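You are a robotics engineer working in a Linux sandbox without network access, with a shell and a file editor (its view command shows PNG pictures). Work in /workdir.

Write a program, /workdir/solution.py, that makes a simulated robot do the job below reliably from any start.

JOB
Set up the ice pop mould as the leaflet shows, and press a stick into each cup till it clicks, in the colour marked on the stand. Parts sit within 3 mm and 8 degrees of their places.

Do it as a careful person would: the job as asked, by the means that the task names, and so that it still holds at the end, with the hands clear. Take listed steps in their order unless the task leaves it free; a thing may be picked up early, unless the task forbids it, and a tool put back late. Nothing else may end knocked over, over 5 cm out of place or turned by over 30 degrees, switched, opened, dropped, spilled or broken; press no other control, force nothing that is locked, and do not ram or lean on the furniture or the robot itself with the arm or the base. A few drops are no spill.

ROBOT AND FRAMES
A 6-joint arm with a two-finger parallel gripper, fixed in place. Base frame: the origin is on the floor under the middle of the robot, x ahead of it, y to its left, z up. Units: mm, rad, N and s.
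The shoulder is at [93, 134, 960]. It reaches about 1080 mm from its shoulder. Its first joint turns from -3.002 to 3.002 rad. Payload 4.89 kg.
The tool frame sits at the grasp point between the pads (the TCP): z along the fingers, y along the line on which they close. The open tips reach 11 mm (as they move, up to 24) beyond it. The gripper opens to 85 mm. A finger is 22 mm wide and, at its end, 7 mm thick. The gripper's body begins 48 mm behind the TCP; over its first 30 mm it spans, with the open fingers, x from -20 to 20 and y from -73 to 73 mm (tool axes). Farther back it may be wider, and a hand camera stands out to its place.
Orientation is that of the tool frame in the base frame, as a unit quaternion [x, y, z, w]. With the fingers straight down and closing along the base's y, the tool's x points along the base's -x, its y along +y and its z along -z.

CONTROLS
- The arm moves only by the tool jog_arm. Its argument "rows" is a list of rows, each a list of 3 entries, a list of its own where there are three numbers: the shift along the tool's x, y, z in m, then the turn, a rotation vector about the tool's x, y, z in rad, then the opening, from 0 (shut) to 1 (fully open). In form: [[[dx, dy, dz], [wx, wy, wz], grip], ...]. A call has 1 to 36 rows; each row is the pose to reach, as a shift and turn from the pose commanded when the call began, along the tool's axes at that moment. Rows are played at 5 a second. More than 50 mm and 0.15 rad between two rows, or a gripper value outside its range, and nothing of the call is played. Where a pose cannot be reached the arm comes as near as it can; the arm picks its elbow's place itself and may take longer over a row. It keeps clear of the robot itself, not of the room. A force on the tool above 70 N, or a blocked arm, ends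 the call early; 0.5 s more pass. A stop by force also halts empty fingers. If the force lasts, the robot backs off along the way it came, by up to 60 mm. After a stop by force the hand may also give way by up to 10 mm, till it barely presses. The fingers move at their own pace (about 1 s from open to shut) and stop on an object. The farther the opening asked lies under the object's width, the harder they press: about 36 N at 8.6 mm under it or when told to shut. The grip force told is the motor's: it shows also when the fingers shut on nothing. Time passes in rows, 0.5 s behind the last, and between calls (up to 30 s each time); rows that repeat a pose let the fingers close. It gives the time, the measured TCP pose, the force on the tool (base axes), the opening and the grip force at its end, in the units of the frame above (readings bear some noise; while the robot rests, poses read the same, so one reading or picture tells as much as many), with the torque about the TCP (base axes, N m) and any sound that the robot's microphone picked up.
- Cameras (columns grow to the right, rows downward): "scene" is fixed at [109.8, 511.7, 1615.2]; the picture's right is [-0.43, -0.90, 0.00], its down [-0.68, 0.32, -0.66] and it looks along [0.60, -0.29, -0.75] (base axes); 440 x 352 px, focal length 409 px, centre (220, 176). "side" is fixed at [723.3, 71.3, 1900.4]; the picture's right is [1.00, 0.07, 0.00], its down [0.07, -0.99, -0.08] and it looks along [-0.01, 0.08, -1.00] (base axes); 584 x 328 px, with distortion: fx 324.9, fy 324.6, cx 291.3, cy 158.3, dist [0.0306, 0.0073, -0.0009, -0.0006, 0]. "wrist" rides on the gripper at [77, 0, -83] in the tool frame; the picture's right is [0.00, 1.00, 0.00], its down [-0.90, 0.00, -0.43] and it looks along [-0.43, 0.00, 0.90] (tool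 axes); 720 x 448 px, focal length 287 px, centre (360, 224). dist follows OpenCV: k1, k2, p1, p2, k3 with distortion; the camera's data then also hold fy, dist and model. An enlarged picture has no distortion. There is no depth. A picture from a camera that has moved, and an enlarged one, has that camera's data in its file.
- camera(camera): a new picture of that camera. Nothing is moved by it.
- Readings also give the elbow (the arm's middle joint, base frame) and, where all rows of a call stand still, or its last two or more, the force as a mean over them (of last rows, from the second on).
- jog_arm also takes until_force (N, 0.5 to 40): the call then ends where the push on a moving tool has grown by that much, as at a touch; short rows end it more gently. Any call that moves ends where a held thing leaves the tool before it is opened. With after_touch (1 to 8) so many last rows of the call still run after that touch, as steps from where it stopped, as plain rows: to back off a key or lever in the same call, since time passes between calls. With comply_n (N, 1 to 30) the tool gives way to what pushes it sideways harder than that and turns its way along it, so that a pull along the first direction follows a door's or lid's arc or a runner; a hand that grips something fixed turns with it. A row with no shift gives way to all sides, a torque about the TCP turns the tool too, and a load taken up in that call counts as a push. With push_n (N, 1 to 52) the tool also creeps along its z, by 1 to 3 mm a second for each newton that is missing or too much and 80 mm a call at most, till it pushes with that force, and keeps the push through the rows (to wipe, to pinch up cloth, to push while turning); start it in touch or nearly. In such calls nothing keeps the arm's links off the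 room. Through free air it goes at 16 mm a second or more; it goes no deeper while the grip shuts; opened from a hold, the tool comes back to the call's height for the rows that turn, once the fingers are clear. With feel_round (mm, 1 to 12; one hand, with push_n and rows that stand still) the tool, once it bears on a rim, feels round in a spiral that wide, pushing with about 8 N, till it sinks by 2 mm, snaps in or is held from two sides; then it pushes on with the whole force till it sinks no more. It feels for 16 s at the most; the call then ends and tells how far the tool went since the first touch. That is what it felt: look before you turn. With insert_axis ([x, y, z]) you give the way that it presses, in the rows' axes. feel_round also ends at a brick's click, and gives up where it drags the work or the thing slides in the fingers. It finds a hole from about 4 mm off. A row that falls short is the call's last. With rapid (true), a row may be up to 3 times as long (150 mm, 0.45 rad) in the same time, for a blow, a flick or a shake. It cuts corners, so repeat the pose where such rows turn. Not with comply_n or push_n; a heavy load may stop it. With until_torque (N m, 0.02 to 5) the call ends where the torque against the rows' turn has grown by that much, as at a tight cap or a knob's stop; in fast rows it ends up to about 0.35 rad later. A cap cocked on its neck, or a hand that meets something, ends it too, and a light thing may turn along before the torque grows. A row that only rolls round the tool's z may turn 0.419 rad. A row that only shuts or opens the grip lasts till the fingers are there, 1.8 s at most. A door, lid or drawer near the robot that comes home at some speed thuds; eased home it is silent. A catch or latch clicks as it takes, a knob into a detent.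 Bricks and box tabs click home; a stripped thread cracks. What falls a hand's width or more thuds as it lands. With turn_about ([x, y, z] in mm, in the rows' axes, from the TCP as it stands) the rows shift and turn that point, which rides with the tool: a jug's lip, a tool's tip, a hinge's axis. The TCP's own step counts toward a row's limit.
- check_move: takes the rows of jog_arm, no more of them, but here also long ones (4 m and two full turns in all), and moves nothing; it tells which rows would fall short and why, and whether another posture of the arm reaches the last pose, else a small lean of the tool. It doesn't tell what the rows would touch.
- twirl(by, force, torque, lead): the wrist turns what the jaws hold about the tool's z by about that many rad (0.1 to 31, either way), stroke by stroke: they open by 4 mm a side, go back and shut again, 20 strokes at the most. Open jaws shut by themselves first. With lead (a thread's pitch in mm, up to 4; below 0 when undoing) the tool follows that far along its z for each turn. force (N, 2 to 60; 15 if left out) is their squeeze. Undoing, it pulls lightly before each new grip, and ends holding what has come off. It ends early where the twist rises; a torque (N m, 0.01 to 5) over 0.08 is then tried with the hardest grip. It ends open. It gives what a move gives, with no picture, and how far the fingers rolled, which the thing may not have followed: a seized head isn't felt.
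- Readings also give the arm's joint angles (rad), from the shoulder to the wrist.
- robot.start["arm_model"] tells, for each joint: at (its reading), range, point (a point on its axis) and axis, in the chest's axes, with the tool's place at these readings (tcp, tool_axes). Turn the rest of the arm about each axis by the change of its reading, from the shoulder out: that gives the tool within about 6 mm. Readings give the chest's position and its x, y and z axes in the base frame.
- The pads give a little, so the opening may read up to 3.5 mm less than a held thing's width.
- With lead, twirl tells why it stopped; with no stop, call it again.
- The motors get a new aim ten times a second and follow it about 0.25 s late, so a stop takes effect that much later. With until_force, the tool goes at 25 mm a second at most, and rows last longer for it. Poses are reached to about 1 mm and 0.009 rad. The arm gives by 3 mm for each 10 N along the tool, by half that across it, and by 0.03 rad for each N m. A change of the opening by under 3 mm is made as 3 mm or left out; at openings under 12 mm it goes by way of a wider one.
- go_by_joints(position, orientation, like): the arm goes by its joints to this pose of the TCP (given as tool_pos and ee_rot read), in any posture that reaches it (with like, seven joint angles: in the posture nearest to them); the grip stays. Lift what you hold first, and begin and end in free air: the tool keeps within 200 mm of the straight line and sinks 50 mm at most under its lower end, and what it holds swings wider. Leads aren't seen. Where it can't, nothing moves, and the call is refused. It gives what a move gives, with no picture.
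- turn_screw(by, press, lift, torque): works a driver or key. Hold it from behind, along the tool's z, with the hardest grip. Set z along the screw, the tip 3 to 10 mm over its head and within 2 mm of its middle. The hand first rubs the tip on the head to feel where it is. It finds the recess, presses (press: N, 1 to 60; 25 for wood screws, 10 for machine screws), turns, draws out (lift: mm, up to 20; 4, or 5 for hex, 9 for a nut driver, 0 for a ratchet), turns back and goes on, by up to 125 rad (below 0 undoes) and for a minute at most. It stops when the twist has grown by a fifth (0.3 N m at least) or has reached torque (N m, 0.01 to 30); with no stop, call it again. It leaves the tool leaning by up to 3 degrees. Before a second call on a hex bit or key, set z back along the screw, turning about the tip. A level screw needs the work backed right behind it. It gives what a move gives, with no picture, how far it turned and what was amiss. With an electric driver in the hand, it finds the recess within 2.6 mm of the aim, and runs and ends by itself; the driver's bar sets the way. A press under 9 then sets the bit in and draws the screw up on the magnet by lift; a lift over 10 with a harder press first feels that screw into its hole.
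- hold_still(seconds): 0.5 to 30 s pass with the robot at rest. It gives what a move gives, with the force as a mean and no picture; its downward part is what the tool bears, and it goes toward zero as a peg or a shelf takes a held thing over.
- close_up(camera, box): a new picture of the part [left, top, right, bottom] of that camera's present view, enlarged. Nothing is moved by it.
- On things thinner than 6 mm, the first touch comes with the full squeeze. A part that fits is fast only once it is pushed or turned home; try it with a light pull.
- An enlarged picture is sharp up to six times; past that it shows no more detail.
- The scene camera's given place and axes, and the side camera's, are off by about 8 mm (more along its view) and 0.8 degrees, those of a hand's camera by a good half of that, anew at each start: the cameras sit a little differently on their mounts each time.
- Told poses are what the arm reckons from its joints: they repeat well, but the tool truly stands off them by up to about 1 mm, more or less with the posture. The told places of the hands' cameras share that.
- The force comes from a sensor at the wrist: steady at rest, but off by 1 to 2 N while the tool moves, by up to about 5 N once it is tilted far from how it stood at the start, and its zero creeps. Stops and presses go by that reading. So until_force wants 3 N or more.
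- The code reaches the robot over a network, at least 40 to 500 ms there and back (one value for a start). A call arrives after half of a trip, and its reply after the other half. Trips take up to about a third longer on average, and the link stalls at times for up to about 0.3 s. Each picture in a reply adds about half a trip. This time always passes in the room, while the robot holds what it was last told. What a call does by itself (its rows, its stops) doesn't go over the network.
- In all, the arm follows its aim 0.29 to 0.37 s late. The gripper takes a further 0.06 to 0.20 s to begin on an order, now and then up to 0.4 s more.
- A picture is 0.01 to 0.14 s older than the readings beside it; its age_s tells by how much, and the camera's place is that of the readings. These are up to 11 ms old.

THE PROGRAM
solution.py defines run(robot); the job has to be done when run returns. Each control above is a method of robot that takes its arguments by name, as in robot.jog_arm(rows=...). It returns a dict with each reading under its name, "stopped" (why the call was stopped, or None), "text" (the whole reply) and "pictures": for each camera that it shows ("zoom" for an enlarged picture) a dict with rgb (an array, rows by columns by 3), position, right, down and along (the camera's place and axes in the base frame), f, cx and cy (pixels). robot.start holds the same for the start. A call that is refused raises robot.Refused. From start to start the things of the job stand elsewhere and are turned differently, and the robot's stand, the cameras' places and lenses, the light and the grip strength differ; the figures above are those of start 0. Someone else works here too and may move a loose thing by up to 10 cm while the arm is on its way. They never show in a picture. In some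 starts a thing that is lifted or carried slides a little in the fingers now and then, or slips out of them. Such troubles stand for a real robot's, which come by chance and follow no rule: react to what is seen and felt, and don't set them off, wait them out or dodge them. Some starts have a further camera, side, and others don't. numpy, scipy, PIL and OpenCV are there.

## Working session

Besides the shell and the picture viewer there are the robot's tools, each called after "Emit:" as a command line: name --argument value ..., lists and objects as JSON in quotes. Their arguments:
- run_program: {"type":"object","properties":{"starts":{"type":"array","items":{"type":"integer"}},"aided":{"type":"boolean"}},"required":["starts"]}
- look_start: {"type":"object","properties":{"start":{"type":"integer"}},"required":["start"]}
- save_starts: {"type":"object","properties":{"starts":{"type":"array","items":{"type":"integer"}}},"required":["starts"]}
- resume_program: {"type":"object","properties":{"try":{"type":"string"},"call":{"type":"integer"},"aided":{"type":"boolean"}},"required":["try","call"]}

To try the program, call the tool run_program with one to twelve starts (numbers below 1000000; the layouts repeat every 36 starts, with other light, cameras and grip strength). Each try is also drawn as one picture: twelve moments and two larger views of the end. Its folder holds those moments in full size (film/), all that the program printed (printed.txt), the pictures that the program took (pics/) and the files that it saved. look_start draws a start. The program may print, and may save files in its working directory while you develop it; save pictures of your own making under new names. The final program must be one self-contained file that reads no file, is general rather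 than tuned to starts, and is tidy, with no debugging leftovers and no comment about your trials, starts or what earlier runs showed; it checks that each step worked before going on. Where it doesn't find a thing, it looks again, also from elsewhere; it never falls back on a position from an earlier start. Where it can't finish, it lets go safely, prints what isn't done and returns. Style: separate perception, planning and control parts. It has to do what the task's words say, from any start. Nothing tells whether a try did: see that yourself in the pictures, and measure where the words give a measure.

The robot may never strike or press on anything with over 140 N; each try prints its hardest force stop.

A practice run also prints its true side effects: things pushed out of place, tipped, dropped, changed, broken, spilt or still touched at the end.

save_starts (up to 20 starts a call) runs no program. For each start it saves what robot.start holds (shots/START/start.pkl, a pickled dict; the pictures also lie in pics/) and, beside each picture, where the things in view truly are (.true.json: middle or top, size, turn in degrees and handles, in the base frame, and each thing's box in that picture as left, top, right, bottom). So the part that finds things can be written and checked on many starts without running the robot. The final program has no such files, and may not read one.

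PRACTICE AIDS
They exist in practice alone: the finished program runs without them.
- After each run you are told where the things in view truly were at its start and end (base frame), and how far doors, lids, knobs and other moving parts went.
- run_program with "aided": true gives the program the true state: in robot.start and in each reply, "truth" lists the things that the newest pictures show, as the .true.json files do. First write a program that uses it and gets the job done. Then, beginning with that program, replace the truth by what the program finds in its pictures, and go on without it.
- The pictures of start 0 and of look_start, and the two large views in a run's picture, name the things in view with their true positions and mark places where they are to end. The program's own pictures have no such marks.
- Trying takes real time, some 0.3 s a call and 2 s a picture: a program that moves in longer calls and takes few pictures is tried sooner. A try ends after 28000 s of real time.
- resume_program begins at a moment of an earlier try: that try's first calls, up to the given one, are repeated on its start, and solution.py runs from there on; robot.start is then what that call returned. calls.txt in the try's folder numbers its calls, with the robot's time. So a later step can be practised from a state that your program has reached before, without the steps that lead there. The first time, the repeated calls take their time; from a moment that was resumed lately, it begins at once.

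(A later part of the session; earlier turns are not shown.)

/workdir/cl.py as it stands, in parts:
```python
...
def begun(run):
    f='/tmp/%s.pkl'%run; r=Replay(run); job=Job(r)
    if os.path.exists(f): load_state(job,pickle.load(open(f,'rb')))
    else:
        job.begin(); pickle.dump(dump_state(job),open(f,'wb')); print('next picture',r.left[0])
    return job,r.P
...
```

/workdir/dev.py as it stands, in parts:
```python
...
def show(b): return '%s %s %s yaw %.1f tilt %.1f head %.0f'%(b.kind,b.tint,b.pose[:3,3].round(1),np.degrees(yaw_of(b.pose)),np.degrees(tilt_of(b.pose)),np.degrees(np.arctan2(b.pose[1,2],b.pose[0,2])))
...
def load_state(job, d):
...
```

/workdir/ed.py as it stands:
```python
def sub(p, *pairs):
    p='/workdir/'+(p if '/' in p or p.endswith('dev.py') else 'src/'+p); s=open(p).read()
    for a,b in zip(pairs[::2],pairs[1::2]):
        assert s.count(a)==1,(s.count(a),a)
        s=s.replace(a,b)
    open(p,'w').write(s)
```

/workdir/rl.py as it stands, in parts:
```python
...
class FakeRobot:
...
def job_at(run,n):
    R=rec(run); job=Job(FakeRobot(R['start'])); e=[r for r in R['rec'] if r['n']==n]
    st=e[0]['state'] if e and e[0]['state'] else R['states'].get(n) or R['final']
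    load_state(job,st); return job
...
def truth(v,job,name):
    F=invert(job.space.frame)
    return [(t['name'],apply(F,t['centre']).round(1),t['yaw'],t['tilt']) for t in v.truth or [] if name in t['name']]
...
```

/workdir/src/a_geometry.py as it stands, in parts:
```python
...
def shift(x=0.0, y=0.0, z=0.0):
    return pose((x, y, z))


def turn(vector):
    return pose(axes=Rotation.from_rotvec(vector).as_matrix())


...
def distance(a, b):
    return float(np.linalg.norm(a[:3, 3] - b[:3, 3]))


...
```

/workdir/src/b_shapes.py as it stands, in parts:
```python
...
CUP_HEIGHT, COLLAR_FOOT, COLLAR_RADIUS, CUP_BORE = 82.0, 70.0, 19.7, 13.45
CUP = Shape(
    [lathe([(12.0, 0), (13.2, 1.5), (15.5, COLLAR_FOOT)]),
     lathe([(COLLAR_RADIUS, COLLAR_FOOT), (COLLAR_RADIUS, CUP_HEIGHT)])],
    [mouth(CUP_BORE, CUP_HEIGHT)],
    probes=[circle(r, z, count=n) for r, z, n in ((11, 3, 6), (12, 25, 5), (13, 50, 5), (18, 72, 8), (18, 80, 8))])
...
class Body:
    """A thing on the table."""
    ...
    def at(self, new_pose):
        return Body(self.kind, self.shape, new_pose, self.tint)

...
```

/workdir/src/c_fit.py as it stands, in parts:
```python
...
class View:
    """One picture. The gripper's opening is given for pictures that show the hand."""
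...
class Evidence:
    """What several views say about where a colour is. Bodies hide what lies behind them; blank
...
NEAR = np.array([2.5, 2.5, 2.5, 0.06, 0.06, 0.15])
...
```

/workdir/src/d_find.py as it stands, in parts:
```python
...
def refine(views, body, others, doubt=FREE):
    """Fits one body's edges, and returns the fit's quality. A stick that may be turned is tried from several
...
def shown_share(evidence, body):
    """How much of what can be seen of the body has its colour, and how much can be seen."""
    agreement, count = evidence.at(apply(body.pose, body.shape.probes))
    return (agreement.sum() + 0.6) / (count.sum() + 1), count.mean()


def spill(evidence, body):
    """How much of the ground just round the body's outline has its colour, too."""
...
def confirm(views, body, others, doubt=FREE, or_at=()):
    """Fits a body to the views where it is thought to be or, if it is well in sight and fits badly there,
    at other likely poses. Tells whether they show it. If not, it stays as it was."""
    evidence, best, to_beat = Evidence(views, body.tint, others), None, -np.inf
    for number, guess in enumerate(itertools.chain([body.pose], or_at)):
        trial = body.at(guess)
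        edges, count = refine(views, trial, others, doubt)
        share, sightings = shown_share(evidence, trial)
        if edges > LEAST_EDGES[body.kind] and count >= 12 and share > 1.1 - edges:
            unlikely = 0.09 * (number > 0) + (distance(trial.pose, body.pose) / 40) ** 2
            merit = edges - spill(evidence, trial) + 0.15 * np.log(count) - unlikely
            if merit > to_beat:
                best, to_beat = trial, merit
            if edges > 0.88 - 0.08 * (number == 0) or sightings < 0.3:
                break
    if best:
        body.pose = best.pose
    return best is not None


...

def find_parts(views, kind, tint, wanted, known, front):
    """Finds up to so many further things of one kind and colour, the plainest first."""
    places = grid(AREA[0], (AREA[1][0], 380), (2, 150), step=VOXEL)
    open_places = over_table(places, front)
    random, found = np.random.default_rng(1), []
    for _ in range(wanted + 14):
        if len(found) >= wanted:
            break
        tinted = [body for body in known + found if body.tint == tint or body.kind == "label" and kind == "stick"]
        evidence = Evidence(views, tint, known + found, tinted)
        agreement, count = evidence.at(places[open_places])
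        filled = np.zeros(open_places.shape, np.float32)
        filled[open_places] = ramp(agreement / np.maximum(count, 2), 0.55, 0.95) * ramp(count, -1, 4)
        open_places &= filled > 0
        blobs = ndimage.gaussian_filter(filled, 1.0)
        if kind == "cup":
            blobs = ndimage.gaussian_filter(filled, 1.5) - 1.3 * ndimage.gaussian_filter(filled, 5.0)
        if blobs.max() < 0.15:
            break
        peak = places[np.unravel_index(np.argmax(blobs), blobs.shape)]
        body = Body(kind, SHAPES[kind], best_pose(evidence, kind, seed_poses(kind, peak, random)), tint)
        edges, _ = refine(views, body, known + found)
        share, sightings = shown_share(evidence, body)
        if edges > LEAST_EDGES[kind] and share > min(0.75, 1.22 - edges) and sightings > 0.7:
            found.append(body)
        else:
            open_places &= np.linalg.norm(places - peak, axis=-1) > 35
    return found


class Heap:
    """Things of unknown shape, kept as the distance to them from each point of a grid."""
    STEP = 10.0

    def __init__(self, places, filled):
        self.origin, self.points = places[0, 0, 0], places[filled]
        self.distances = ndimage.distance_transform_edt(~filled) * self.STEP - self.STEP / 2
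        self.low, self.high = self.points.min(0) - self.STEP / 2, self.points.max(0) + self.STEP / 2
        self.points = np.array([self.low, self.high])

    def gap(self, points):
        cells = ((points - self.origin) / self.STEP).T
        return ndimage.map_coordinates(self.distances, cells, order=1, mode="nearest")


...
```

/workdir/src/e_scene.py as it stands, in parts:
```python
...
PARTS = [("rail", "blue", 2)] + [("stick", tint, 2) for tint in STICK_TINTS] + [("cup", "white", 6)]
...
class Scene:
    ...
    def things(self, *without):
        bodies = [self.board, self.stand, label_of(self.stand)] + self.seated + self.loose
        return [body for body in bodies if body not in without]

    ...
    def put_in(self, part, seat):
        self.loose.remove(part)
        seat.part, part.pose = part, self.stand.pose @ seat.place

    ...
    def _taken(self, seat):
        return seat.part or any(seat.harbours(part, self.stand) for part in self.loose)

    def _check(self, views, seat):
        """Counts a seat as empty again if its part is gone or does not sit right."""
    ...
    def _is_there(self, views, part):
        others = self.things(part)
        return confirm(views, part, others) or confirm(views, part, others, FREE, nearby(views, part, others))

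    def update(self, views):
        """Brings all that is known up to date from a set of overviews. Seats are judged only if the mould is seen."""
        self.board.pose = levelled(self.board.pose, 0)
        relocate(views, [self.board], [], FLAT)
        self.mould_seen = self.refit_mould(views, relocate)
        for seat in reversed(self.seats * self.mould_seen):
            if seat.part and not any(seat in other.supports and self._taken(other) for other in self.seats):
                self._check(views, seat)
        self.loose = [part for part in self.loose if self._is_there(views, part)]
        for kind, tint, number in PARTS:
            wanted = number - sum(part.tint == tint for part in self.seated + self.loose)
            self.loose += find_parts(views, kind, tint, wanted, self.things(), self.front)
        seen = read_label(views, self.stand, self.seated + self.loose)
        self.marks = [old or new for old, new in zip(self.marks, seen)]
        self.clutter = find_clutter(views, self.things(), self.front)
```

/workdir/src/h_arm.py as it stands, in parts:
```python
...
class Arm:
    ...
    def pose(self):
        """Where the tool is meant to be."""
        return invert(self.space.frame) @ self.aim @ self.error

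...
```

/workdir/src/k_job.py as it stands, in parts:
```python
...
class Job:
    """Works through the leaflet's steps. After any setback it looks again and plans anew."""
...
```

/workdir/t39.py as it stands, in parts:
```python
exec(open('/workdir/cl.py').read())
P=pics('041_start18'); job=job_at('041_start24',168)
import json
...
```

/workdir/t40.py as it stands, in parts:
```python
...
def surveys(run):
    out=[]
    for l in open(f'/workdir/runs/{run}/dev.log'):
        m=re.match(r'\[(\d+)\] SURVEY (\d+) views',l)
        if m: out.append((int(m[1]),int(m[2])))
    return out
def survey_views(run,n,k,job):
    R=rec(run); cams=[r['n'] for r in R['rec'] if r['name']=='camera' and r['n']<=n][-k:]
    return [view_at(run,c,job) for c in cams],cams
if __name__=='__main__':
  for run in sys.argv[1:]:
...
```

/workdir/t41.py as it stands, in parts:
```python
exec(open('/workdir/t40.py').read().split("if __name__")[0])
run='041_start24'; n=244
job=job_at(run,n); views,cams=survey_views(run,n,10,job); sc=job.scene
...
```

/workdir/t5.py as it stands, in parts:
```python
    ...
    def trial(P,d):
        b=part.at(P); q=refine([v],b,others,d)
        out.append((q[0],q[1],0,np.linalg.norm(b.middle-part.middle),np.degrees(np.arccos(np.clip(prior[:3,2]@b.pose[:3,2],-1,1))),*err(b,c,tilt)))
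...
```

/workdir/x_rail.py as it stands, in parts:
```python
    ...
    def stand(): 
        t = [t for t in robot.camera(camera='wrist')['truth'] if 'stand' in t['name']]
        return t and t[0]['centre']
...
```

View /workdir/v/a.png

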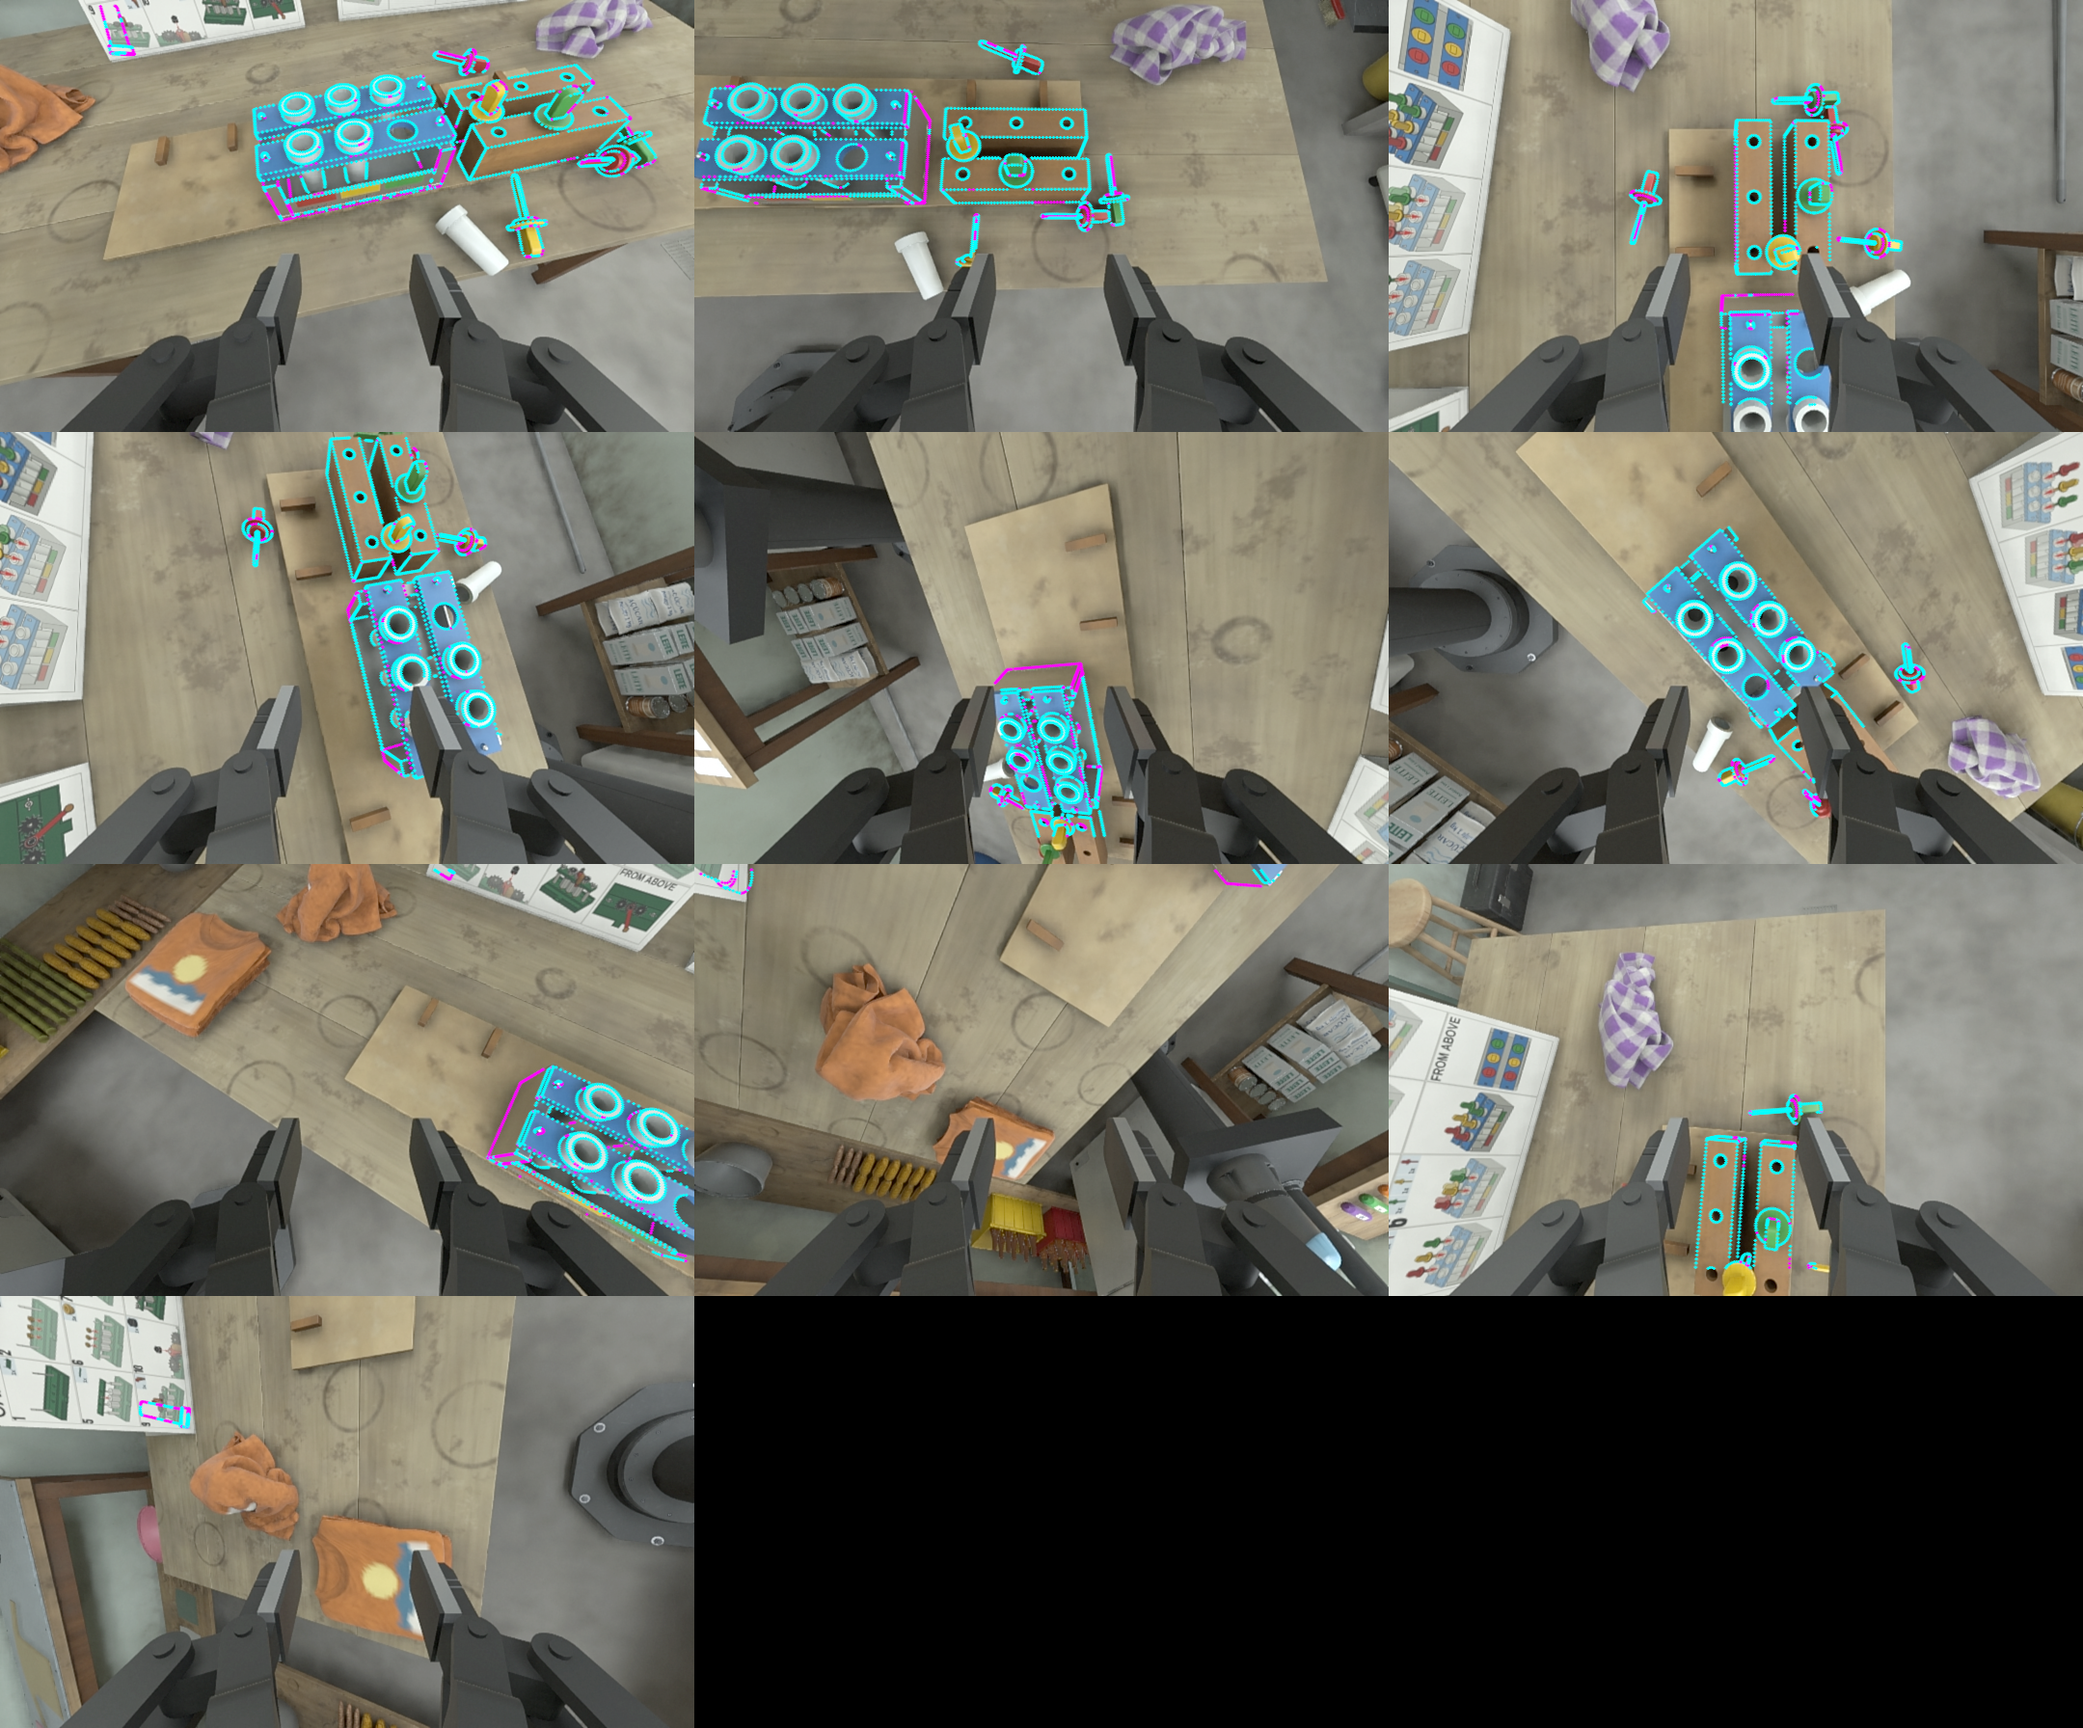

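```bash
cd /workdir && cat > t42.py <<'EOF'
exec(open('/workdir/t40.py').read().split("if __name__")[0])
import inspect
def traced():
    src=open('/workdir/src/d_find.py').read(); a=src.index('def find_parts'); b=src.index('class Heap')
    s=src[a:b].replace("        if edges > LEAST","        print('   ',peak,'blob %.2f'%blobs.max(),show(body),'edges %.2f share %.2f sight %.2f spill %.2f'%(edges,share,sightings,spill(evidence,body)))\n        if edges > LEAST")
    exec(s,globals())
traced()
if __name__=='__main__':
  run='041_start24'
  for n,k in ((168,9),(244,10),(265,9)):
    job=job_at(run,n); views,cams=survey_views(run,n,k,job); sc=job.scene
    sc.loose=[p for p in sc.loose if p.pose[1,3]<400 and p.pose[0,3]>-390]
    t=time.time(); print(n,[show(b) for b in find_parts(views,'cup','white',1,sc.things(),sc.front)],time.time()-t, sc.front)
EOF
OMP_NUM_THREADS=1 python3 t42.py | cut -c1-200
```

```text
    [ 110. -146.   20.] blob 0.60 cup white [ 101.3 -121.1   24.2] yaw -162 tilt 98.7 head -68 edges 0.34 share 0.98 sight 5.47 spill 0.59
    [-112. -158.  146.] blob 0.57 cup white [-119.5 -168.4   94.9] yaw 48 tilt 5.9 head 11 edges 0.16 share 0.94 sight 4.00 spill 0.75
    [ 158. -158.  122.] blob 0.52 cup white [  91.2 -224.3   94.1] yaw -54 tilt 101.8 head 35 edges 0.05 share 0.99 sight 4.78 spill 0.94
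    [ 92. 376.  62.] blob 0.43 cup white [147.3 409.5  10.6] yaw 81 tilt 82.4 head 172 edges 0.41 share 1.00 sight 6.00 spill 0.41
    [ 206. -164.   92.] blob 0.43 cup white [ 191.8 -253.    49.7] yaw 125 tilt 115.4 head 48 edges 0.02 share 1.00 sight 5.16 spill 0.98
    [-406.  376.   50.] blob 0.42 cup white [-388.9  460.3   81.4] yaw -102 tilt 142.3 head -106 edges 0.56 share 1.00 sight 2.50 spill 0.82
168 ['cup white [-388.9  460.3   81.4] yaw -102 tilt 142.3 head -106'] 4.134817600250244 [  -0.   -1. -180.]
    [ 104. -134.   26.] blob 0.58 cup white [ 108.3 -133.4   17.4] yaw -161 tilt 92.4 head -70 edges 0.31 share 1.00 sight 4.91 spill 0.63
    [ -88. -158.   98.] blob 0.49 cup white [-106.6 -223.    19.1] yaw 97 tilt 87.5 head 7 edges 0.02 share 1.00 sight 5.81 spill 0.96
    [608. 214.   2.] blob 0.45 cup white [604.9 204.3  10.5] yaw 100 tilt 68.1 head -165 edges 0.42 share 0.86 sight 4.00 spill 0.41
    [ 50. -92. 146.] blob 0.42 cup white [  58.8 -101.7  116.2] yaw 163 tilt 40.3 head 122 edges 0.20 share 0.72 sight 2.81 spill 0.35
    [ 122. -164.    2.] blob 0.42 cup white [ 106.4 -133.7   13.1] yaw -159 tilt 85.8 head -67 edges 0.30 share 0.99 sight 4.88 spill 0.63
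    [ 98. 376.  68.] blob 0.41 cup white [106.7 384.1  68.7] yaw -45 tilt 133.0 head 32 edges 0.34 share 0.98 sight 5.22 spill 0.82
    [158. 376.  56.] blob 0.42 cup white [199.9 403.5   9.8] yaw 73 tilt 83.8 head 170 edges 0.27 share 0.95 sight 5.75 spill 0.61
    [212. 376.  44.] blob 0.43 cup white [198.6 383.6  41.1] yaw 162 tilt 107.1 head 154 edges 0.27 share 0.99 sight 5.34 spill 0.80
    [404. 208.  38.] blob 0.41 cup white [410.9 228.4  28.1] yaw 31 tilt 90.5 head -57 edges 0.29 share 0.82 sight 5.00 spill 0.40
    [266. 376.  38.] blob 0.40 cup white [196.6 406.1   9. ] yaw -99 tilt 82.5 head -10 edges 0.35 share 0.99 sight 4.81 spill 0.53
    [-124. -164.   68.] blob 0.39 cup white [-122.8 -185.3   46.6] yaw -88 tilt 109.9 head -26 edges 0.02 share 0.98 sight 5.62 spill 0.88
    [314. 376.  32.] blob 0.37 cup white [339.4 384.6  10.9] yaw 87 tilt 84.3 head 172 edges 0.31 share 0.99 sight 4.53 spill 0.61
    [302. 346.  74.] blob 0.40 cup white [268.9 351.1  69.6] yaw 34 tilt 137.8 head 66 edges 0.22 share 1.00 sight 4.28 spill 0.83
    [350. 346.  62.] blob 0.44 cup white [333.5 354.4  62.6] yaw -163 tilt 125.4 head 140 edges 0.30 share 1.00 sight 4.25 spill 0.85
    [368. 376.  26.] blob 0.50 cup white [411.9 377.4   7.6] yaw 84 tilt 83.4 head 172 edges 0.27 share 1.00 sight 4.38 spill 0.61
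244 [] 11.161237478256226 [  -0.   -1. -180.]
    [ 110. -146.   20.] blob 0.62 cup white [ 105.3 -126.4   18.5] yaw -161 tilt 91.9 head -69 edges 0.29 share 0.99 sight 5.38 spill 0.59
    [ 98. 376.  62.] blob 0.43 cup white [174.4 401.5  29.3] yaw -84 tilt 80.3 head -180 edges 0.33 share 0.97 sight 5.31 spill 0.94
    [152. 376.  50.] blob 0.42 cup white [ 90.8 405.   26. ] yaw 95 tilt 95.6 head 3 edges 0.37 share 0.99 sight 5.28 spill 0.62
    [206. 376.  44.] blob 0.43 cup white [191.8 374.2  52.5] yaw 57 tilt 115.5 head 146 edges 0.28 share 0.99 sight 5.06 spill 0.77
    [260. 376.  38.] blob 0.41 cup white [257.8 350.   72.6] yaw -114 tilt 137.9 head 74 edges 0.24 share 1.00 sight 4.00 spill 0.84
    [314. 376.  32.] blob 0.42 cup white [336.3 380.   14.8] yaw -111 tilt 88.5 head 158 edges 0.29 share 1.00 sight 4.00 spill 0.87
    [368. 376.  20.] blob 0.44 cup white [361.  380.   11.5] yaw -0 tilt 81.3 head 165 edges 0.24 share 1.00 sight 3.97 spill 0.87
    [410. 214.  32.] blob 0.41 cup white [452.5 151.2  51.5] yaw 129 tilt 112.7 head 137 edges 0.30 share 0.85 sight 5.62 spill 0.58
    [608. 214.   2.] blob 0.41 cup white [603.3 231.1  11.2] yaw -176 tilt 74.5 head -150 edges 0.39 share 0.83 sight 3.88 spill 0.62
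    [290. 346.  68.] blob 0.41 cup white [222.5 408.5   8.2] yaw -125 tilt 76.3 head -15 edges 0.11 share 1.00 sight 4.00 spill 0.91
    [242. 346.  74.] blob 0.44 cup white [251.5 350.7  73. ] yaw -45 tilt 129.3 head 60 edges 0.27 share 1.00 sight 4.00 spill 0.94
    [344. 346.  56.] blob 0.43 cup white [263.5 352.2  68.4] yaw -103 tilt 129.3 head 52 edges 0.20 share 1.00 sight 3.94 spill 0.96
    [410. 376.   2.] blob 0.40 cup white [392.5 380.7   7.1] yaw -91 tilt 83.0 head 172 edges 0.19 share 1.00 sight 3.84 spill 0.58
    [446. 166.  38.] blob 0.39 cup white [461.7 156.4  42.6] yaw 21 tilt 108.0 head 134 edges 0.36 share 0.85 sight 5.59 spill 0.47
    [500. 166.  50.] blob 0.39 cup white [420.6 190.5  50. ] yaw 68 tilt 102.5 head -20 edges 0.35 share 0.84 sight 4.47 spill 0.56
265 [] 10.396757125854492 [  -0.   -1. -180.]
```

```bash
cd /workdir && PYTHONPATH=/workdir python3 - <<'EOF'
from ed import sub
sub('src/d_find.py','''def find_parts(views, kind, tint, wanted, known, front):''','''def end_for_end(views, cup, others):
    """A cup's colour tells little about which way it points. Fits it either way, and returns the best quality."""
    trials = [cup.at(cup.pose @ shift(z=CUP_HEIGHT / 2 + slide) @ turn(flip * X) @ shift(z=-CUP_HEIGHT / 2))
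              for flip in (0, np.pi) for slide in (0, -14, 14)]
    quality, cup.pose = max(((refine(views, trial, others), trial.pose) for trial in trials), key=lambda pair: pair[0])
    return quality


def find_parts(views, kind, tint, wanted, known, front):''',
'''        edges, _ = refine(views, body, known + found)
        share, sightings = shown_share(evidence, body)
''','''        edges, _ = refine(views, body, known + found)
        if kind == "cup" and 0.2 < edges < 0.75:
            edges, _ = end_for_end(views, body, known + found)
        share, sightings = shown_share(evidence, body)
''')
EOF
OMP_NUM_THREADS=1 python3 t42.py | cut -c1-200; grep -n "CUP_HEIGHT\|def at\b" -A0 src/b_shapes.py; sed -n '/^class Body/,$p' src/b_shapes.py
```

```text
    [ 110. -146.   20.] blob 0.60 cup white [ 130.6 -187.9   14.7] yaw -158 tilt 85.6 head 114 edges 0.71 share 0.91 sight 5.69 spill 0.36
168 ['cup white [ 130.6 -187.9   14.7] yaw -158 tilt 85.6 head 114'] 2.1656620502471924 [  -0.   -1. -180.]
    [ 104. -134.   26.] blob 0.58 cup white [ 133.1 -194.7   13. ] yaw -159 tilt 85.9 head 114 edges 0.49 share 0.96 sight 4.91 spill 0.42
    [ -88. -158.   98.] blob 0.49 cup white [-106.6 -223.    19.1] yaw 97 tilt 87.5 head 7 edges 0.02 share 1.00 sight 5.81 spill 0.96
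    [608. 214.   2.] blob 0.45 cup white [604.3 203.5   9.6] yaw 100 tilt 67.5 head -165 edges 0.44 share 0.86 sight 4.00 spill 0.41
    [ 50. -92. 146.] blob 0.42 cup white [  58.8 -101.7  116.2] yaw 163 tilt 40.3 head 122 edges 0.20 share 0.72 sight 2.81 spill 0.35
    [ 122. -164.    2.] blob 0.42 cup white [ 132.3 -192.9   15.2] yaw -156 tilt 89.3 head 114 edges 0.54 share 0.96 sight 4.91 spill 0.44
    [ 98. 376.  68.] blob 0.41 cup white [106.3 384.4  68.9] yaw -46 tilt 132.7 head 31 edges 0.37 share 0.99 sight 5.19 spill 0.83
    [158. 376.  56.] blob 0.42 cup white [213.1 401.6  10.5] yaw 75 tilt 85.1 head 171 edges 0.30 share 0.98 sight 5.69 spill 0.56
    [212. 376.  44.] blob 0.43 cup white [211.6 378.9  43.7] yaw 163 tilt 106.2 head 154 edges 0.32 share 1.00 sight 5.06 spill 0.73
    [404. 208.  38.] blob 0.41 cup white [455.8 158.2  26.4] yaw 30 tilt 89.7 head 121 edges 0.32 share 0.66 sight 5.12 spill 0.41
    [266. 376.  38.] blob 0.40 cup white [182.6 408.    9.2] yaw -97 tilt 85.2 head -8 edges 0.36 share 0.97 sight 4.91 spill 0.48
    [-124. -164.   68.] blob 0.39 cup white [-122.8 -185.3   46.6] yaw -88 tilt 109.9 head -26 edges 0.02 share 0.98 sight 5.62 spill 0.88
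    [314. 376.  32.] blob 0.37 cup white [339.  386.4   9.6] yaw 90 tilt 83.8 head 174 edges 0.32 share 0.98 sight 4.53 spill 0.57
    [302. 346.  74.] blob 0.40 cup white [292.9 404.6   7.1] yaw 33 tilt 42.5 head -116 edges 0.25 share 0.97 sight 4.16 spill 0.90
    [350. 346.  62.] blob 0.44 cup white [279.7 397.   17.6] yaw -161 tilt 56.9 head -40 edges 0.37 share 0.95 sight 4.09 spill 0.91
    [368. 376.  26.] blob 0.50 cup white [410.6 378.9   6.4] yaw 87 tilt 81.6 head 175 edges 0.28 share 0.99 sight 4.38 spill 0.58
244 [] 22.96415638923645 [  -0.   -1. -180.]
    [ 110. -146.   20.] blob 0.62 cup white [ 130.6 -188.7   14.2] yaw -159 tilt 85.9 head 114 edges 0.75 share 0.92 sight 5.84 spill 0.31
265 ['cup white [ 130.6 -188.7   14.2] yaw -159 tilt 85.9 head 114'] 2.417539119720459 [  -0.   -1. -180.]
123:CUP_HEIGHT, COLLAR_FOOT, COLLAR_RADIUS, CUP_BORE = 82.0, 70.0, 19.7, 13.45
--
126:     lathe([(COLLAR_RADIUS, COLLAR_FOOT), (COLLAR_RADIUS, CUP_HEIGHT)])],
127:    [mouth(CUP_BORE, CUP_HEIGHT)],
--
153:    def at(self, new_pose):
class Body:
    """A thing on the table."""
    kind: str
    shape: Shape
    pose: np.ndarray
    tint: str = None
    parkings: int = 0       # how often it was moved only to be taken again

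    def at(self, new_pose):
        return Body(self.kind, self.shape, new_pose, self.tint)

    @property
    def middle(self):
        return apply(self.pose, (self.shape.corners.min(0) + self.shape.corners.max(0)) / 2)

    def entry(self, eye, points, grow=0.0):
        inverse = invert(self.pose)
        eye, points = apply(inverse, eye), apply(inverse, points)
        return np.min([solid.entry(eye, points, grow) for solid in self.shape.solids], axis=0)

    def gap(self, points):
        local = apply(invert(self.pose), points)
        return np.min([solid.gap(local) for solid in self.shape.solids], axis=0)


def is_lying(body):
    return rad(45) < tilt_of(body.pose) < rad(135)


def beads(a, b, radius):
    """Balls (rows of x, y, z and radius) that fill a rod."""
    count = int(np.linalg.norm(np.subtract(b, a)) / (0.9 * radius)) + 2
    return np.column_stack([line(a, b, count), np.full(count, radius)])


LOAD_BALLS = dict(
    rail=np.vstack([beads((-104, y, 0), (104, y, 0), 8.0)[::2] for y in (-16, 0, 16)]),
    cup=np.vstack([beads((0, 0, 13), (0, 0, 45), 16.0), beads((0, 0, 60), (0, 0, 70), 21.0)]),
    stick=np.vstack([beads((0, 0, -57), (0, 0, -6), 5.0), beads((0, 0, 4), (0, 0, 28), 12.0),
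                     np.column_stack([circle(15.5, 2, count=14), np.full(14, 5.0)])]))

FULL_OPENING = 85.0
CAMERA_IN_TOOL = pose((77.0, 0.0, -82.2), axes_from((-0.4302, 0, 0.9027), Y))


def finger_tip(opening):
    """How far the tips reach beyond the TCP at an opening; the linkage swings them forward."""
    return np.sqrt(57.5 ** 2 - (opening / 2 - 5.6) ** 2) - 33.0


@functools.lru_cache(maxsize=None)
def hand_balls(opening):
    """The gripper and its camera as balls in the tool frame: the finger pads, and all the rest."""
    face, tip = opening / 2, finger_tip(opening)
    inner = np.array([face + 7.6, tip - 44.0])
    outer = inner + (18.0, -6.5)
    swing = 0.8 * (1 - opening / FULL_OPENING) - 0.117
    crank = np.array([30.6 + 31.7 * np.cos(swing), -83.5 + 31.7 * np.sin(swing)])
    pads = [beads((x, face + 3.7, tip - 3.7), (x, face + 3.7, tip - 35), 3.7)[::2] for x in (-7.3, 0, 7.3)]
    pads += [beads((-9.5, face + y, tip - 1.5), (9.5, face + y, tip - 1.5), 1.5)[::5] for y in (1.5, 5.5)]
    links = [((face + 8, tip - 11), (face + 9.5, tip - 33), 5.0, (-3, 3)),
             (inner + (4, 6), outer, 6.0, (-8, 0, 8)),
             (inner, (13.2, -77.5), 7.5, (-13, 0, 13)),
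             (outer, crank, 6.0, (-8, 0, 8)),
             (crank, (30.6, -83.5), 9.0, (-4, 4))]
    rest = [beads((x, *a), (x, *b), radius) for a, b, radius, xs in links for x in xs]
    pads, rest = (np.vstack([np.vstack(group) * (1, side, 1, 1) for side in (1, -1)]) for group in (pads, rest))
    body = [beads((0, 0, -100), (0, 0, -150), 42.0), beads((0, -18, -88), (0, 18, -88), 29.0),
            beads((84, -5, -96), (84, 5, -96), 21.0), beads((40, 0, -122), (80, 0, -105), 12.0)]
    body += [beads((-42, y, -108), (-42, y, -82), 17.0) for y in (-8, 8)]
    return pads, np.vstack([rest] + body)
```

```bash
cd /workdir && PYTHONPATH=/workdir python3 - <<'EOF'
from ed import sub
sub('src/d_find.py','''    """A cup's colour tells little about which way it points. Fits it either way, and returns the best quality."""
    trials = [cup.at(cup.pose @ shift(z=CUP_HEIGHT / 2 + slide) @ turn(flip * X) @ shift(z=-CUP_HEIGHT / 2))
              for flip in (0, np.pi) for slide in (0, -14, 14)]
    quality, cup.pose = max(((refine(views, trial, others), trial.pose) for trial in trials), key=lambda pair: pair[0])
    return quality
''','''    """A cup's colour tells little about where it ends and which way it points. Fits it either way round,
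    from places along its axis, and returns the best fit's quality."""
    for flips, slides in (((0, np.pi), (0, -14, 14)), ((0,), (0, -6, 6))):
        trials = [cup.at(cup.pose @ shift(z=CUP_HEIGHT / 2 + slide) @ turn(flip * X) @ shift(z=-CUP_HEIGHT / 2))
                  for flip in flips for slide in slides]
        fits = [(refine(views, trial, others), trial.pose) for trial in trials]
        quality, cup.pose = max(fits, key=lambda pair: pair[0])
    return quality
''','''        if kind == "cup" and 0.2 < edges < 0.75:
''','''        if kind == "cup" and 0.2 < edges < 0.75 and spill(evidence, body) < 0.75:
''')
EOF
OMP_NUM_THREADS=1 python3 t42.py | cut -c1-200 | tail -12
cat > t43.py <<'EOF'
exec(open('/workdir/t40.py').read().split("if __name__")[0])
rows=[]
for run in sys.argv[1:]:
    for n,k in surveys(run):
        R=rec(run)
        if n not in R['states']: continue
        job=Job(FakeRobot(R['start'])); load_state(job,R['states'][n]); sc=job.scene
        if not any(p.kind=='cup' for p in sc.loose): continue
        if n<30: continue
        views,_=survey_views(run,n,k,job)
        for p in sc.loose:
            if p.kind!='cup': continue
            others=sc.things(p); ev=Evidence(views,'white',others,[b for b in others if b.tint=='white'])
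            e,c=refine(views,p,others); rows.append((e,spill(ev,p),run,n,show(p)))
    _R.clear()
rows.sort(key=lambda r:r[0]-r[1])
print(len(rows))
for r in rows[:12]: print('%.2f %.2f'%r[:2],*r[2:])
EOF
OMP_NUM_THREADS=1 python3 t43.py 041_start15 041_start16 041_start17 041_start19 041_start20 041_start21 041_start22 041_start24 041_start25 041_start26
```

```text
    [ 110. -146.   20.] blob 0.60 cup white [ 130.9 -188.5   14.6] yaw -158 tilt 85.9 head 114 edges 0.78 share 0.92 sight 5.66 spill 0.36
168 ['cup white [ 130.9 -188.5   14.6] yaw -158 tilt 85.9 head 114'] 3.3858063220977783 [  -0.   -1. -180.]
    [ 104. -134.   26.] blob 0.58 cup white [ 130.5 -188.4   13.7] yaw -159 tilt 85.9 head 114 edges 0.80 share 0.97 sight 4.97 spill 0.38
244 ['cup white [ 130.5 -188.4   13.7] yaw -159 tilt 85.9 head 114'] 3.1400179862976074 [  -0.   -1. -180.]
    [ 110. -146.   20.] blob 0.62 cup white [ 130.6 -188.7   14.2] yaw -159 tilt 85.9 head 114 edges 0.75 share 0.92 sight 5.84 spill 0.31
265 ['cup white [ 130.6 -188.7   14.2] yaw -159 tilt 85.9 head 114'] 3.390902519226074 [  -0.   -1. -180.]
116
0.56 0.82 041_start24 168 cup white [-388.2  462.9   79.3] yaw -102 tilt 141.7 head -107
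0.77 0.28 041_start25 215 cup white [ 13.6 230.4  13.8] yaw 93 tilt 86.2 head -173
0.79 0.19 041_start25 122 cup white [ 13.6 230.2  14.2] yaw 93 tilt 86.2 head -174
0.74 0.12 041_start16 120 cup white [-183.4 -141.2    1.5] yaw 101 tilt 0.6 head 119
0.84 0.22 041_start25 283 cup white [-188.   162.4   14.4] yaw -110 tilt 86.3 head 158
0.80 0.12 041_start25 122 cup white [-247.5 -128.9    1. ] yaw 29 tilt 0.3 head 163
0.84 0.12 041_start19 185 cup white [-233.1 -134.4    1.3] yaw 55 tilt 0.2 head 32
0.80 0.06 041_start20 136 cup white [-199.9 -110.7    1.2] yaw 171 tilt 0.2 head 44
0.78 0.04 041_start25 122 cup white [-370.9  -59.1    0.9] yaw -114 tilt 0.3 head 104
0.80 0.06 041_start24 90 cup white [-234.3 -115.2    1.3] yaw 167 tilt 0.4 head 160
0.76 0.01 041_start25 122 cup white [-253.8  -61.     9.7] yaw -7 tilt 0.3 head 124
0.79 0.04 041_start25 336 cup white [-439.8  -14.5    0.9] yaw -30 tilt 0.4 head -14
```

```bash
cd /workdir && PYTHONPATH=/workdir python3 - <<'EOF'
from ed import sub
sub('src/d_find.py','''        if kind == "cup" and 0.2 < edges < 0.75 and spill(evidence, body) < 0.75:
            edges, _ = end_for_end(views, body, known + found)
''','''        if kind == "cup":       # much else is white, too
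            if 0.2 < edges < 0.75 and spill(evidence, body) < 0.75:
                edges, _ = end_for_end(views, body, known + found)
            edges -= 0.3 * max(spill(evidence, body) - 0.3, 0)
''')
sub('src/e_scene.py','''    def update(self, views):
''','''    def _lacking(self, tint, number):
        return number - sum(part.tint == tint for part in self.seated + self.loose)

    def _find_lost(self, views):
        """Looks for the parts that are not accounted for. A cup that fell into a hole shows only its collar."""
        for seat in self.seats * self.mould_seen:
            if seat.kind == "cup" and not seat.part and seat.supports[0].part and self._lacking(*PARTS[-1][1:]):
                cup = Body("cup", CUP, self.stand.pose @ seat.place, "white")
                known = any(distance(part.pose, cup.pose) < 25 for part in self.loose)
                if not known and confirm(views, cup, self.things(), NEAR) and seat.fits(cup, self.stand):
                    self.loose.append(cup)
                    self.put_in(cup, seat)
        for kind, tint, number in PARTS:
            self.loose += find_parts(views, kind, tint, self._lacking(tint, number), self.things(), self.front)

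    def update(self, views):
''','''        for seat in reversed(self.seats * self.mould_seen):
            if seat.part and not any(seat in other.supports and self._taken(other) for other in self.seats):
                self._check(views, seat)
        self.loose = [part for part in self.loose if self._is_there(views, part)]
        for kind, tint, number in PARTS:
            wanted = number - sum(part.tint == tint for part in self.seated + self.loose)
            self.loose += find_parts(views, kind, tint, wanted, self.things(), self.front)
''','''        self.loose = [part for part in self.loose if self._is_there(views, part)]
        self._find_lost(views)
        counted = len(self.seated + self.loose)
        for seat in reversed(self.seats * self.mould_seen):
            if seat.part and not any(seat in other.supports and self._taken(other) for other in self.seats):
                self._check(views, seat)
        if len(self.seated + self.loose) < counted:
            self._find_lost(views)
''')
EOF
cat > t44.py <<'EOF'
exec(open('/workdir/t40.py').read().split("if __name__")[0])
run='041_start18'
job,P=begun(run); sc=job.scene
def V(ns): return [View(P[n],job.space.frame,job.arm.lens,54 if n<300 else 26) for n in ns]
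cups=[p for p in sc.loose if p.kind=='cup']; rails=[p for p in sc.loose if p.kind=='rail']
for r,s in zip(rails,sc.seats[:2]): sc.put_in(r,s)
cups.sort(key=lambda p:p.pose[0,3])
for r,s in zip(cups[1:5],sc.seats[2:6]): sc.put_in(r,s)
t=time.time(); sc.update(V([n for n in P if 163<=n<=184])); print(time.time()-t,[s.name for s in sc.seats if s.part]); [print('  ',show(p)) for p in sc.loose]
EOF
OMP_NUM_THREADS=1 python3 t44.py; sed -n 272,290p runs/041_start18/dev.log | cut -c1-170
```

```text
next picture 28
13.5052809715271 ['back rail', 'front rail', 'back left cup', 'back middle cup', 'back right cup', 'front left cup', 'front middle cup']
   stick red [239.7 -10.7  71.5] yaw 24 tilt 0.9 head -70
   stick red [ 273.3 -127.9   20.3] yaw -54 tilt 107.2 head 120
   stick yellow [  81.  -119.3   20.6] yaw -9 tilt 107.0 head -18
   stick yellow [ 159.1 -104.3   20.5] yaw 36 tilt 103.2 head 107
   stick green [314.9   1.6  77.3] yaw 167 tilt 2.3 head -79
   stick green [396.2  57.   18.9] yaw 8 tilt 104.9 head 46
   cup white [ 54.1 110.3   9.3] yaw -149 tilt 0.2 head 131
[343]    confirm False cup white [56.4 31.9 23.5] yaw -0.2 tilt 0.1 head 155 moved [0. 0. 0. 0. 0. 0.] edges 0.43/587 share 0.33/2.81
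[343]    confirm False stick red [239.6 -10.3 141. ] yaw 18.7 tilt 1.1 head -46 moved [0. 0. 0. 0. 0. 0.] edges 0.11/636 share 0.00/4.77
[343]    confirm False stick red [239.6 -10.3 141. ] yaw 18.7 tilt 1.1 head -46 moved [0. 0. 0. 0. 0. 0.] edges 0.12/523 share 0.00/4.71
[343] SURVEY 9 views; marks ['red', 'yellow', 'green'] seated 6 loose 8 board [ 0.1 -0.2] yaw -0.0
[343]       stick red [ 273.2 -127.8   20.5] yaw 128.7 tilt 106.5 head 120
[343]       stick yellow [  80.8 -119.3   20.9] yaw -10.9 tilt 107.4 head -18
[343]       stick yellow [ 159.3 -104.3   20.9] yaw 36.3 tilt 103.5 head 107
[343]       stick green [314.9   1.8  77.1] yaw 173.4 tilt 3.1 head -99
[343]       stick green [396.3  56.9  18.7] yaw 9.1 tilt 104.0 head 46
[343]       stick red [ 56.5  32.1 105.9] yaw 28.8 tilt 1.3 head -96
[343]       cup white [ 56.  -32.4  75. ] yaw -61.1 tilt 0.8 head 109
[343]       cup white [-393.9  430.4  102.1] yaw -64.3 tilt 144.9 head -101
[343] ADVANCE back right cup t 977.4 cpu 267 | cup white [ 56.  -32.4  75. ] yaw -61.1 tilt 0.8 head 109 -> ToParking  cost 0.4+1.9 w 39/54 slant 0 lean 1/0
[344]     jog 3 {} t 1010.0 [-310.8 -114.5  363.3] F [-0.1 -1.8  1.8] op 53.4 ff 0.0 
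[347]    confirm True cup white [ 55.6 -31.4  75.1] yaw -61.1 tilt 0.3 head 132 moved [-1.1  0.2  0.2  0.2  0.5 -0. ] edges 0.91/119 share 0.94/0.66
[349]     jog 6 {'until_force': 5.0} t 1024.1 [ 56.1 -30.6 169.4] F [-0.3 -1.3  0.3] op 53.4 ff 0.0 
[350]     jog 3 {} t 1026.1 [ 56.  -30.6 169.7] F [-0.5 -1.2  0.3] op 37.4 ff 16.8 
[351]     jog 7 {'until_force': 10.0} t 1029.0 [ 55.9 -31.  209.6] F [-0.6 -0.3 -0.7] op 37.4 ff 16.5 
[352]    confirm True cup white [ 59.5 -25.  118.4] yaw -61.0 tilt 3.5 head -124 moved [-3.4  6.3  3.4  3.   1.7  0. ] edges 0.79/133 share 0.91/0.94
```

```bash
cd /workdir && cat >> t44.py <<'EOF'
print('---')
sc.loose=[p for p in sc.loose if p.kind!='cup']
sc.seats[7].part=Body('cup',CUP,sc.stand.pose@sc.seats[7].place,'white'); sc.seats[6].part=None
t=time.time(); sc.update(V([n for n in P if 325<=n<=343])); print(time.time()-t,[s.name for s in sc.seats if s.part]); [print('  ',show(p)) for p in sc.loose]
EOF
OMP_NUM_THREADS=1 python3 t44.py | sed -n '/---/,$p'
cat > t45.py <<'EOF'
exec(open('/workdir/t40.py').read().split("if __name__")[0])
for run in sys.argv[1:]:
    for n,k in surveys(run)[1:]:
        R=rec(run)
        if n not in R['states']: continue
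        ref=Job(FakeRobot(R['start'])); load_state(ref,R['states'][n])
        job=job_at(run,n); sc=job.scene; views,_=survey_views(run,n,k,job)
        t=time.time(); sc.update(views); t=time.time()-t
        a=[bool(s.part) for s in sc.seats]==[bool(s.part) for s in ref.scene.seats]
        new=[p for p in sc.loose if not any(q.tint==p.tint and np.linalg.norm(p.middle-q.middle)<4 for q in ref.scene.loose)]
        gone=[p for p in ref.scene.loose if not any(q.tint==p.tint and np.linalg.norm(p.middle-q.middle)<4 for q in sc.loose)]
        print(run,n,'%.0fs'%t,'same' if a and not new and not gone else ('DIFF',a,[show(p) for p in new],[show(p) for p in gone]),len(sc.seated+sc.loose),flush=True)
    _R.clear()
EOF
(OMP_NUM_THREADS=1 timeout 560 python3 t45.py 041_start24 041_start15 041_start16 041_start17 041_start26 > /tmp/a.txt &
OMP_NUM_THREADS=1 timeout 520 python3 t45.py 041_start19 041_start20 041_start21 041_start22 041_start25 > /tmp/b.txt; wait); cat /tmp/a.txt /tmp/b.txt | grep -v "same 14"; cat /tmp/a.txt /tmp/b.txt | wc -l
```

```text
---
27.017555713653564 ['back rail', 'front rail', 'back left cup', 'back middle cup', 'back right cup', 'front left cup', 'front right cup']
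   stick red [ 273.2 -127.9   20.5] yaw -51 tilt 106.5 head 120
   stick yellow [  80.8 -119.3   20.9] yaw -11 tilt 107.4 head -18
   stick yellow [ 159.3 -104.3   20.9] yaw 36 tilt 103.5 head 107
   stick green [314.9   1.8  77. ] yaw 173 tilt 3.0 head -99
   stick green [396.3  56.9  18.6] yaw 9 tilt 104.0 head 46
   stick red [ 56.5  32.1 105.9] yaw -151 tilt 1.3 head -92
   cup white [ 56.4 -32.5  74.9] yaw -61 tilt 1.0 head 125
Still running in the background as job /tmp/bash_jobs.1000/31eb72296add (pid 10261).
```

```bash
cat /tmp/a.txt /tmp/b.txt | grep -v "same 14" | cut -c1-250; cat /tmp/a.txt /tmp/b.txt | wc -l
```

```text
041_start24 168 16s ('DIFF', True, ['cup white [ 130.9 -188.4   14.6] yaw 20 tilt 85.9 head 114'], ['cup white [-388.9  460.3   81.4] yaw -102 tilt 142.3 head -106']) 14
041_start24 265 14s ('DIFF', True, ['cup white [ 130.6 -188.7   14.2] yaw -159 tilt 85.9 head 114'], []) 14
041_start24 298 47s same 13
041_start17 418 29s ('DIFF', False, ['stick red [-55.3  32.4 105.8] yaw -5 tilt 1.0 head -172'], []) 14
041_start19 726 29s ('DIFF', False, ['stick green [ 55.6  32.6 105.3] yaw -4 tilt 0.6 head -39'], []) 14
041_start19 806 26s ('DIFF', False, ['stick yellow [  0.3  31.2 105.9] yaw -4 tilt 1.2 head 150'], []) 14
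55
```

```bash
cd /workdir && cat > t46.py <<'EOF'
exec(open('/workdir/t42.py').read().split("if __name__=='__main__':\n  run")[0])
run='041_start24'
for n,k in surveys(run)[6:8]:
    job=job_at(run,n); views,cams=survey_views(run,n,k,job); sc=job.scene
    print([t for t in truth(views[0],job,'cup') if t[3]>5])
    sc.loose=[p for p in sc.loose if p.pose[1,3]<400 and sc._is_there(views,p)]
    t=time.time(); print(n,[show(b) for b in find_parts(views,'cup','white',1,sc.things(),sc.front)],time.time()-t, sc.front)
EOF
OMP_NUM_THREADS=1 python3 t46.py | cut -c1-200 | head -12
```

```text
[('mould cup', array([ 115.1, -149.9,   17.8]), 156.0, 85)]
    [ 104. -134.   26.] blob 0.59 cup white [ 132.9 -193.6   12.5] yaw 33 tilt 84.9 head 114 edges 0.49 share 0.97 sight 4.09 spill 0.36
    [ 248. -158.  146.] blob 0.53 cup white [ 297.  -204.2   67.4] yaw -94 tilt 110.6 head -177 edges -0.15 share 1.00 sight 5.59 spill 0.92
    [608. 214.   2.] blob 0.43 cup white [610.2 208.9   4.3] yaw 103 tilt 66.2 head -162 edges 0.41 share 0.84 sight 4.34 spill 0.51
    [404. 208.  38.] blob 0.42 cup white [471.9 173.5  46.2] yaw -111 tilt 113.1 head 148 edges 0.30 share 0.82 sight 5.94 spill 0.48
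    [ 98. 376.  62.] blob 0.42 cup white [ 93.7 373.6  79.3] yaw -60 tilt 128.3 head 31 edges 0.23 share 0.97 sight 5.34 spill 0.75
    [152. 376.  56.] blob 0.44 cup white [115.5 378.4  62.7] yaw -41 tilt 126.0 head 31 edges 0.14 share 0.99 sight 5.81 spill 0.78
    [206. 376.  44.] blob 0.43 cup white [235.5 385.3  26.5] yaw -116 tilt 98.4 head 158 edges 0.26 share 0.99 sight 5.62 spill 0.69
    [260. 376.  38.] blob 0.40 cup white [337.3 386.7  10.5] yaw -99 tilt 89.2 head 171 edges 0.30 share 0.95 sight 5.34 spill 0.51
    [ 122. -164.    2.] blob 0.40 cup white [ 143.8 -203.5   92.9] yaw 119 tilt 159.9 head -15 edges -0.18 share 0.99 sight 5.25 spill 0.94
    [638. 178.  68.] blob 0.38 cup white [635.5 180.7  67.1] yaw -33 tilt 125.1 head 29 edges 0.02 share 0.98 sight 2.22 spill 0.63
    [ 308. -164.  104.] blob 0.38 cup white [ 349.7 -200.8   15.3] yaw 93 tilt 89.2 head -178 edges -0.14 share 0.99 sight 6.22 spill 0.91
```

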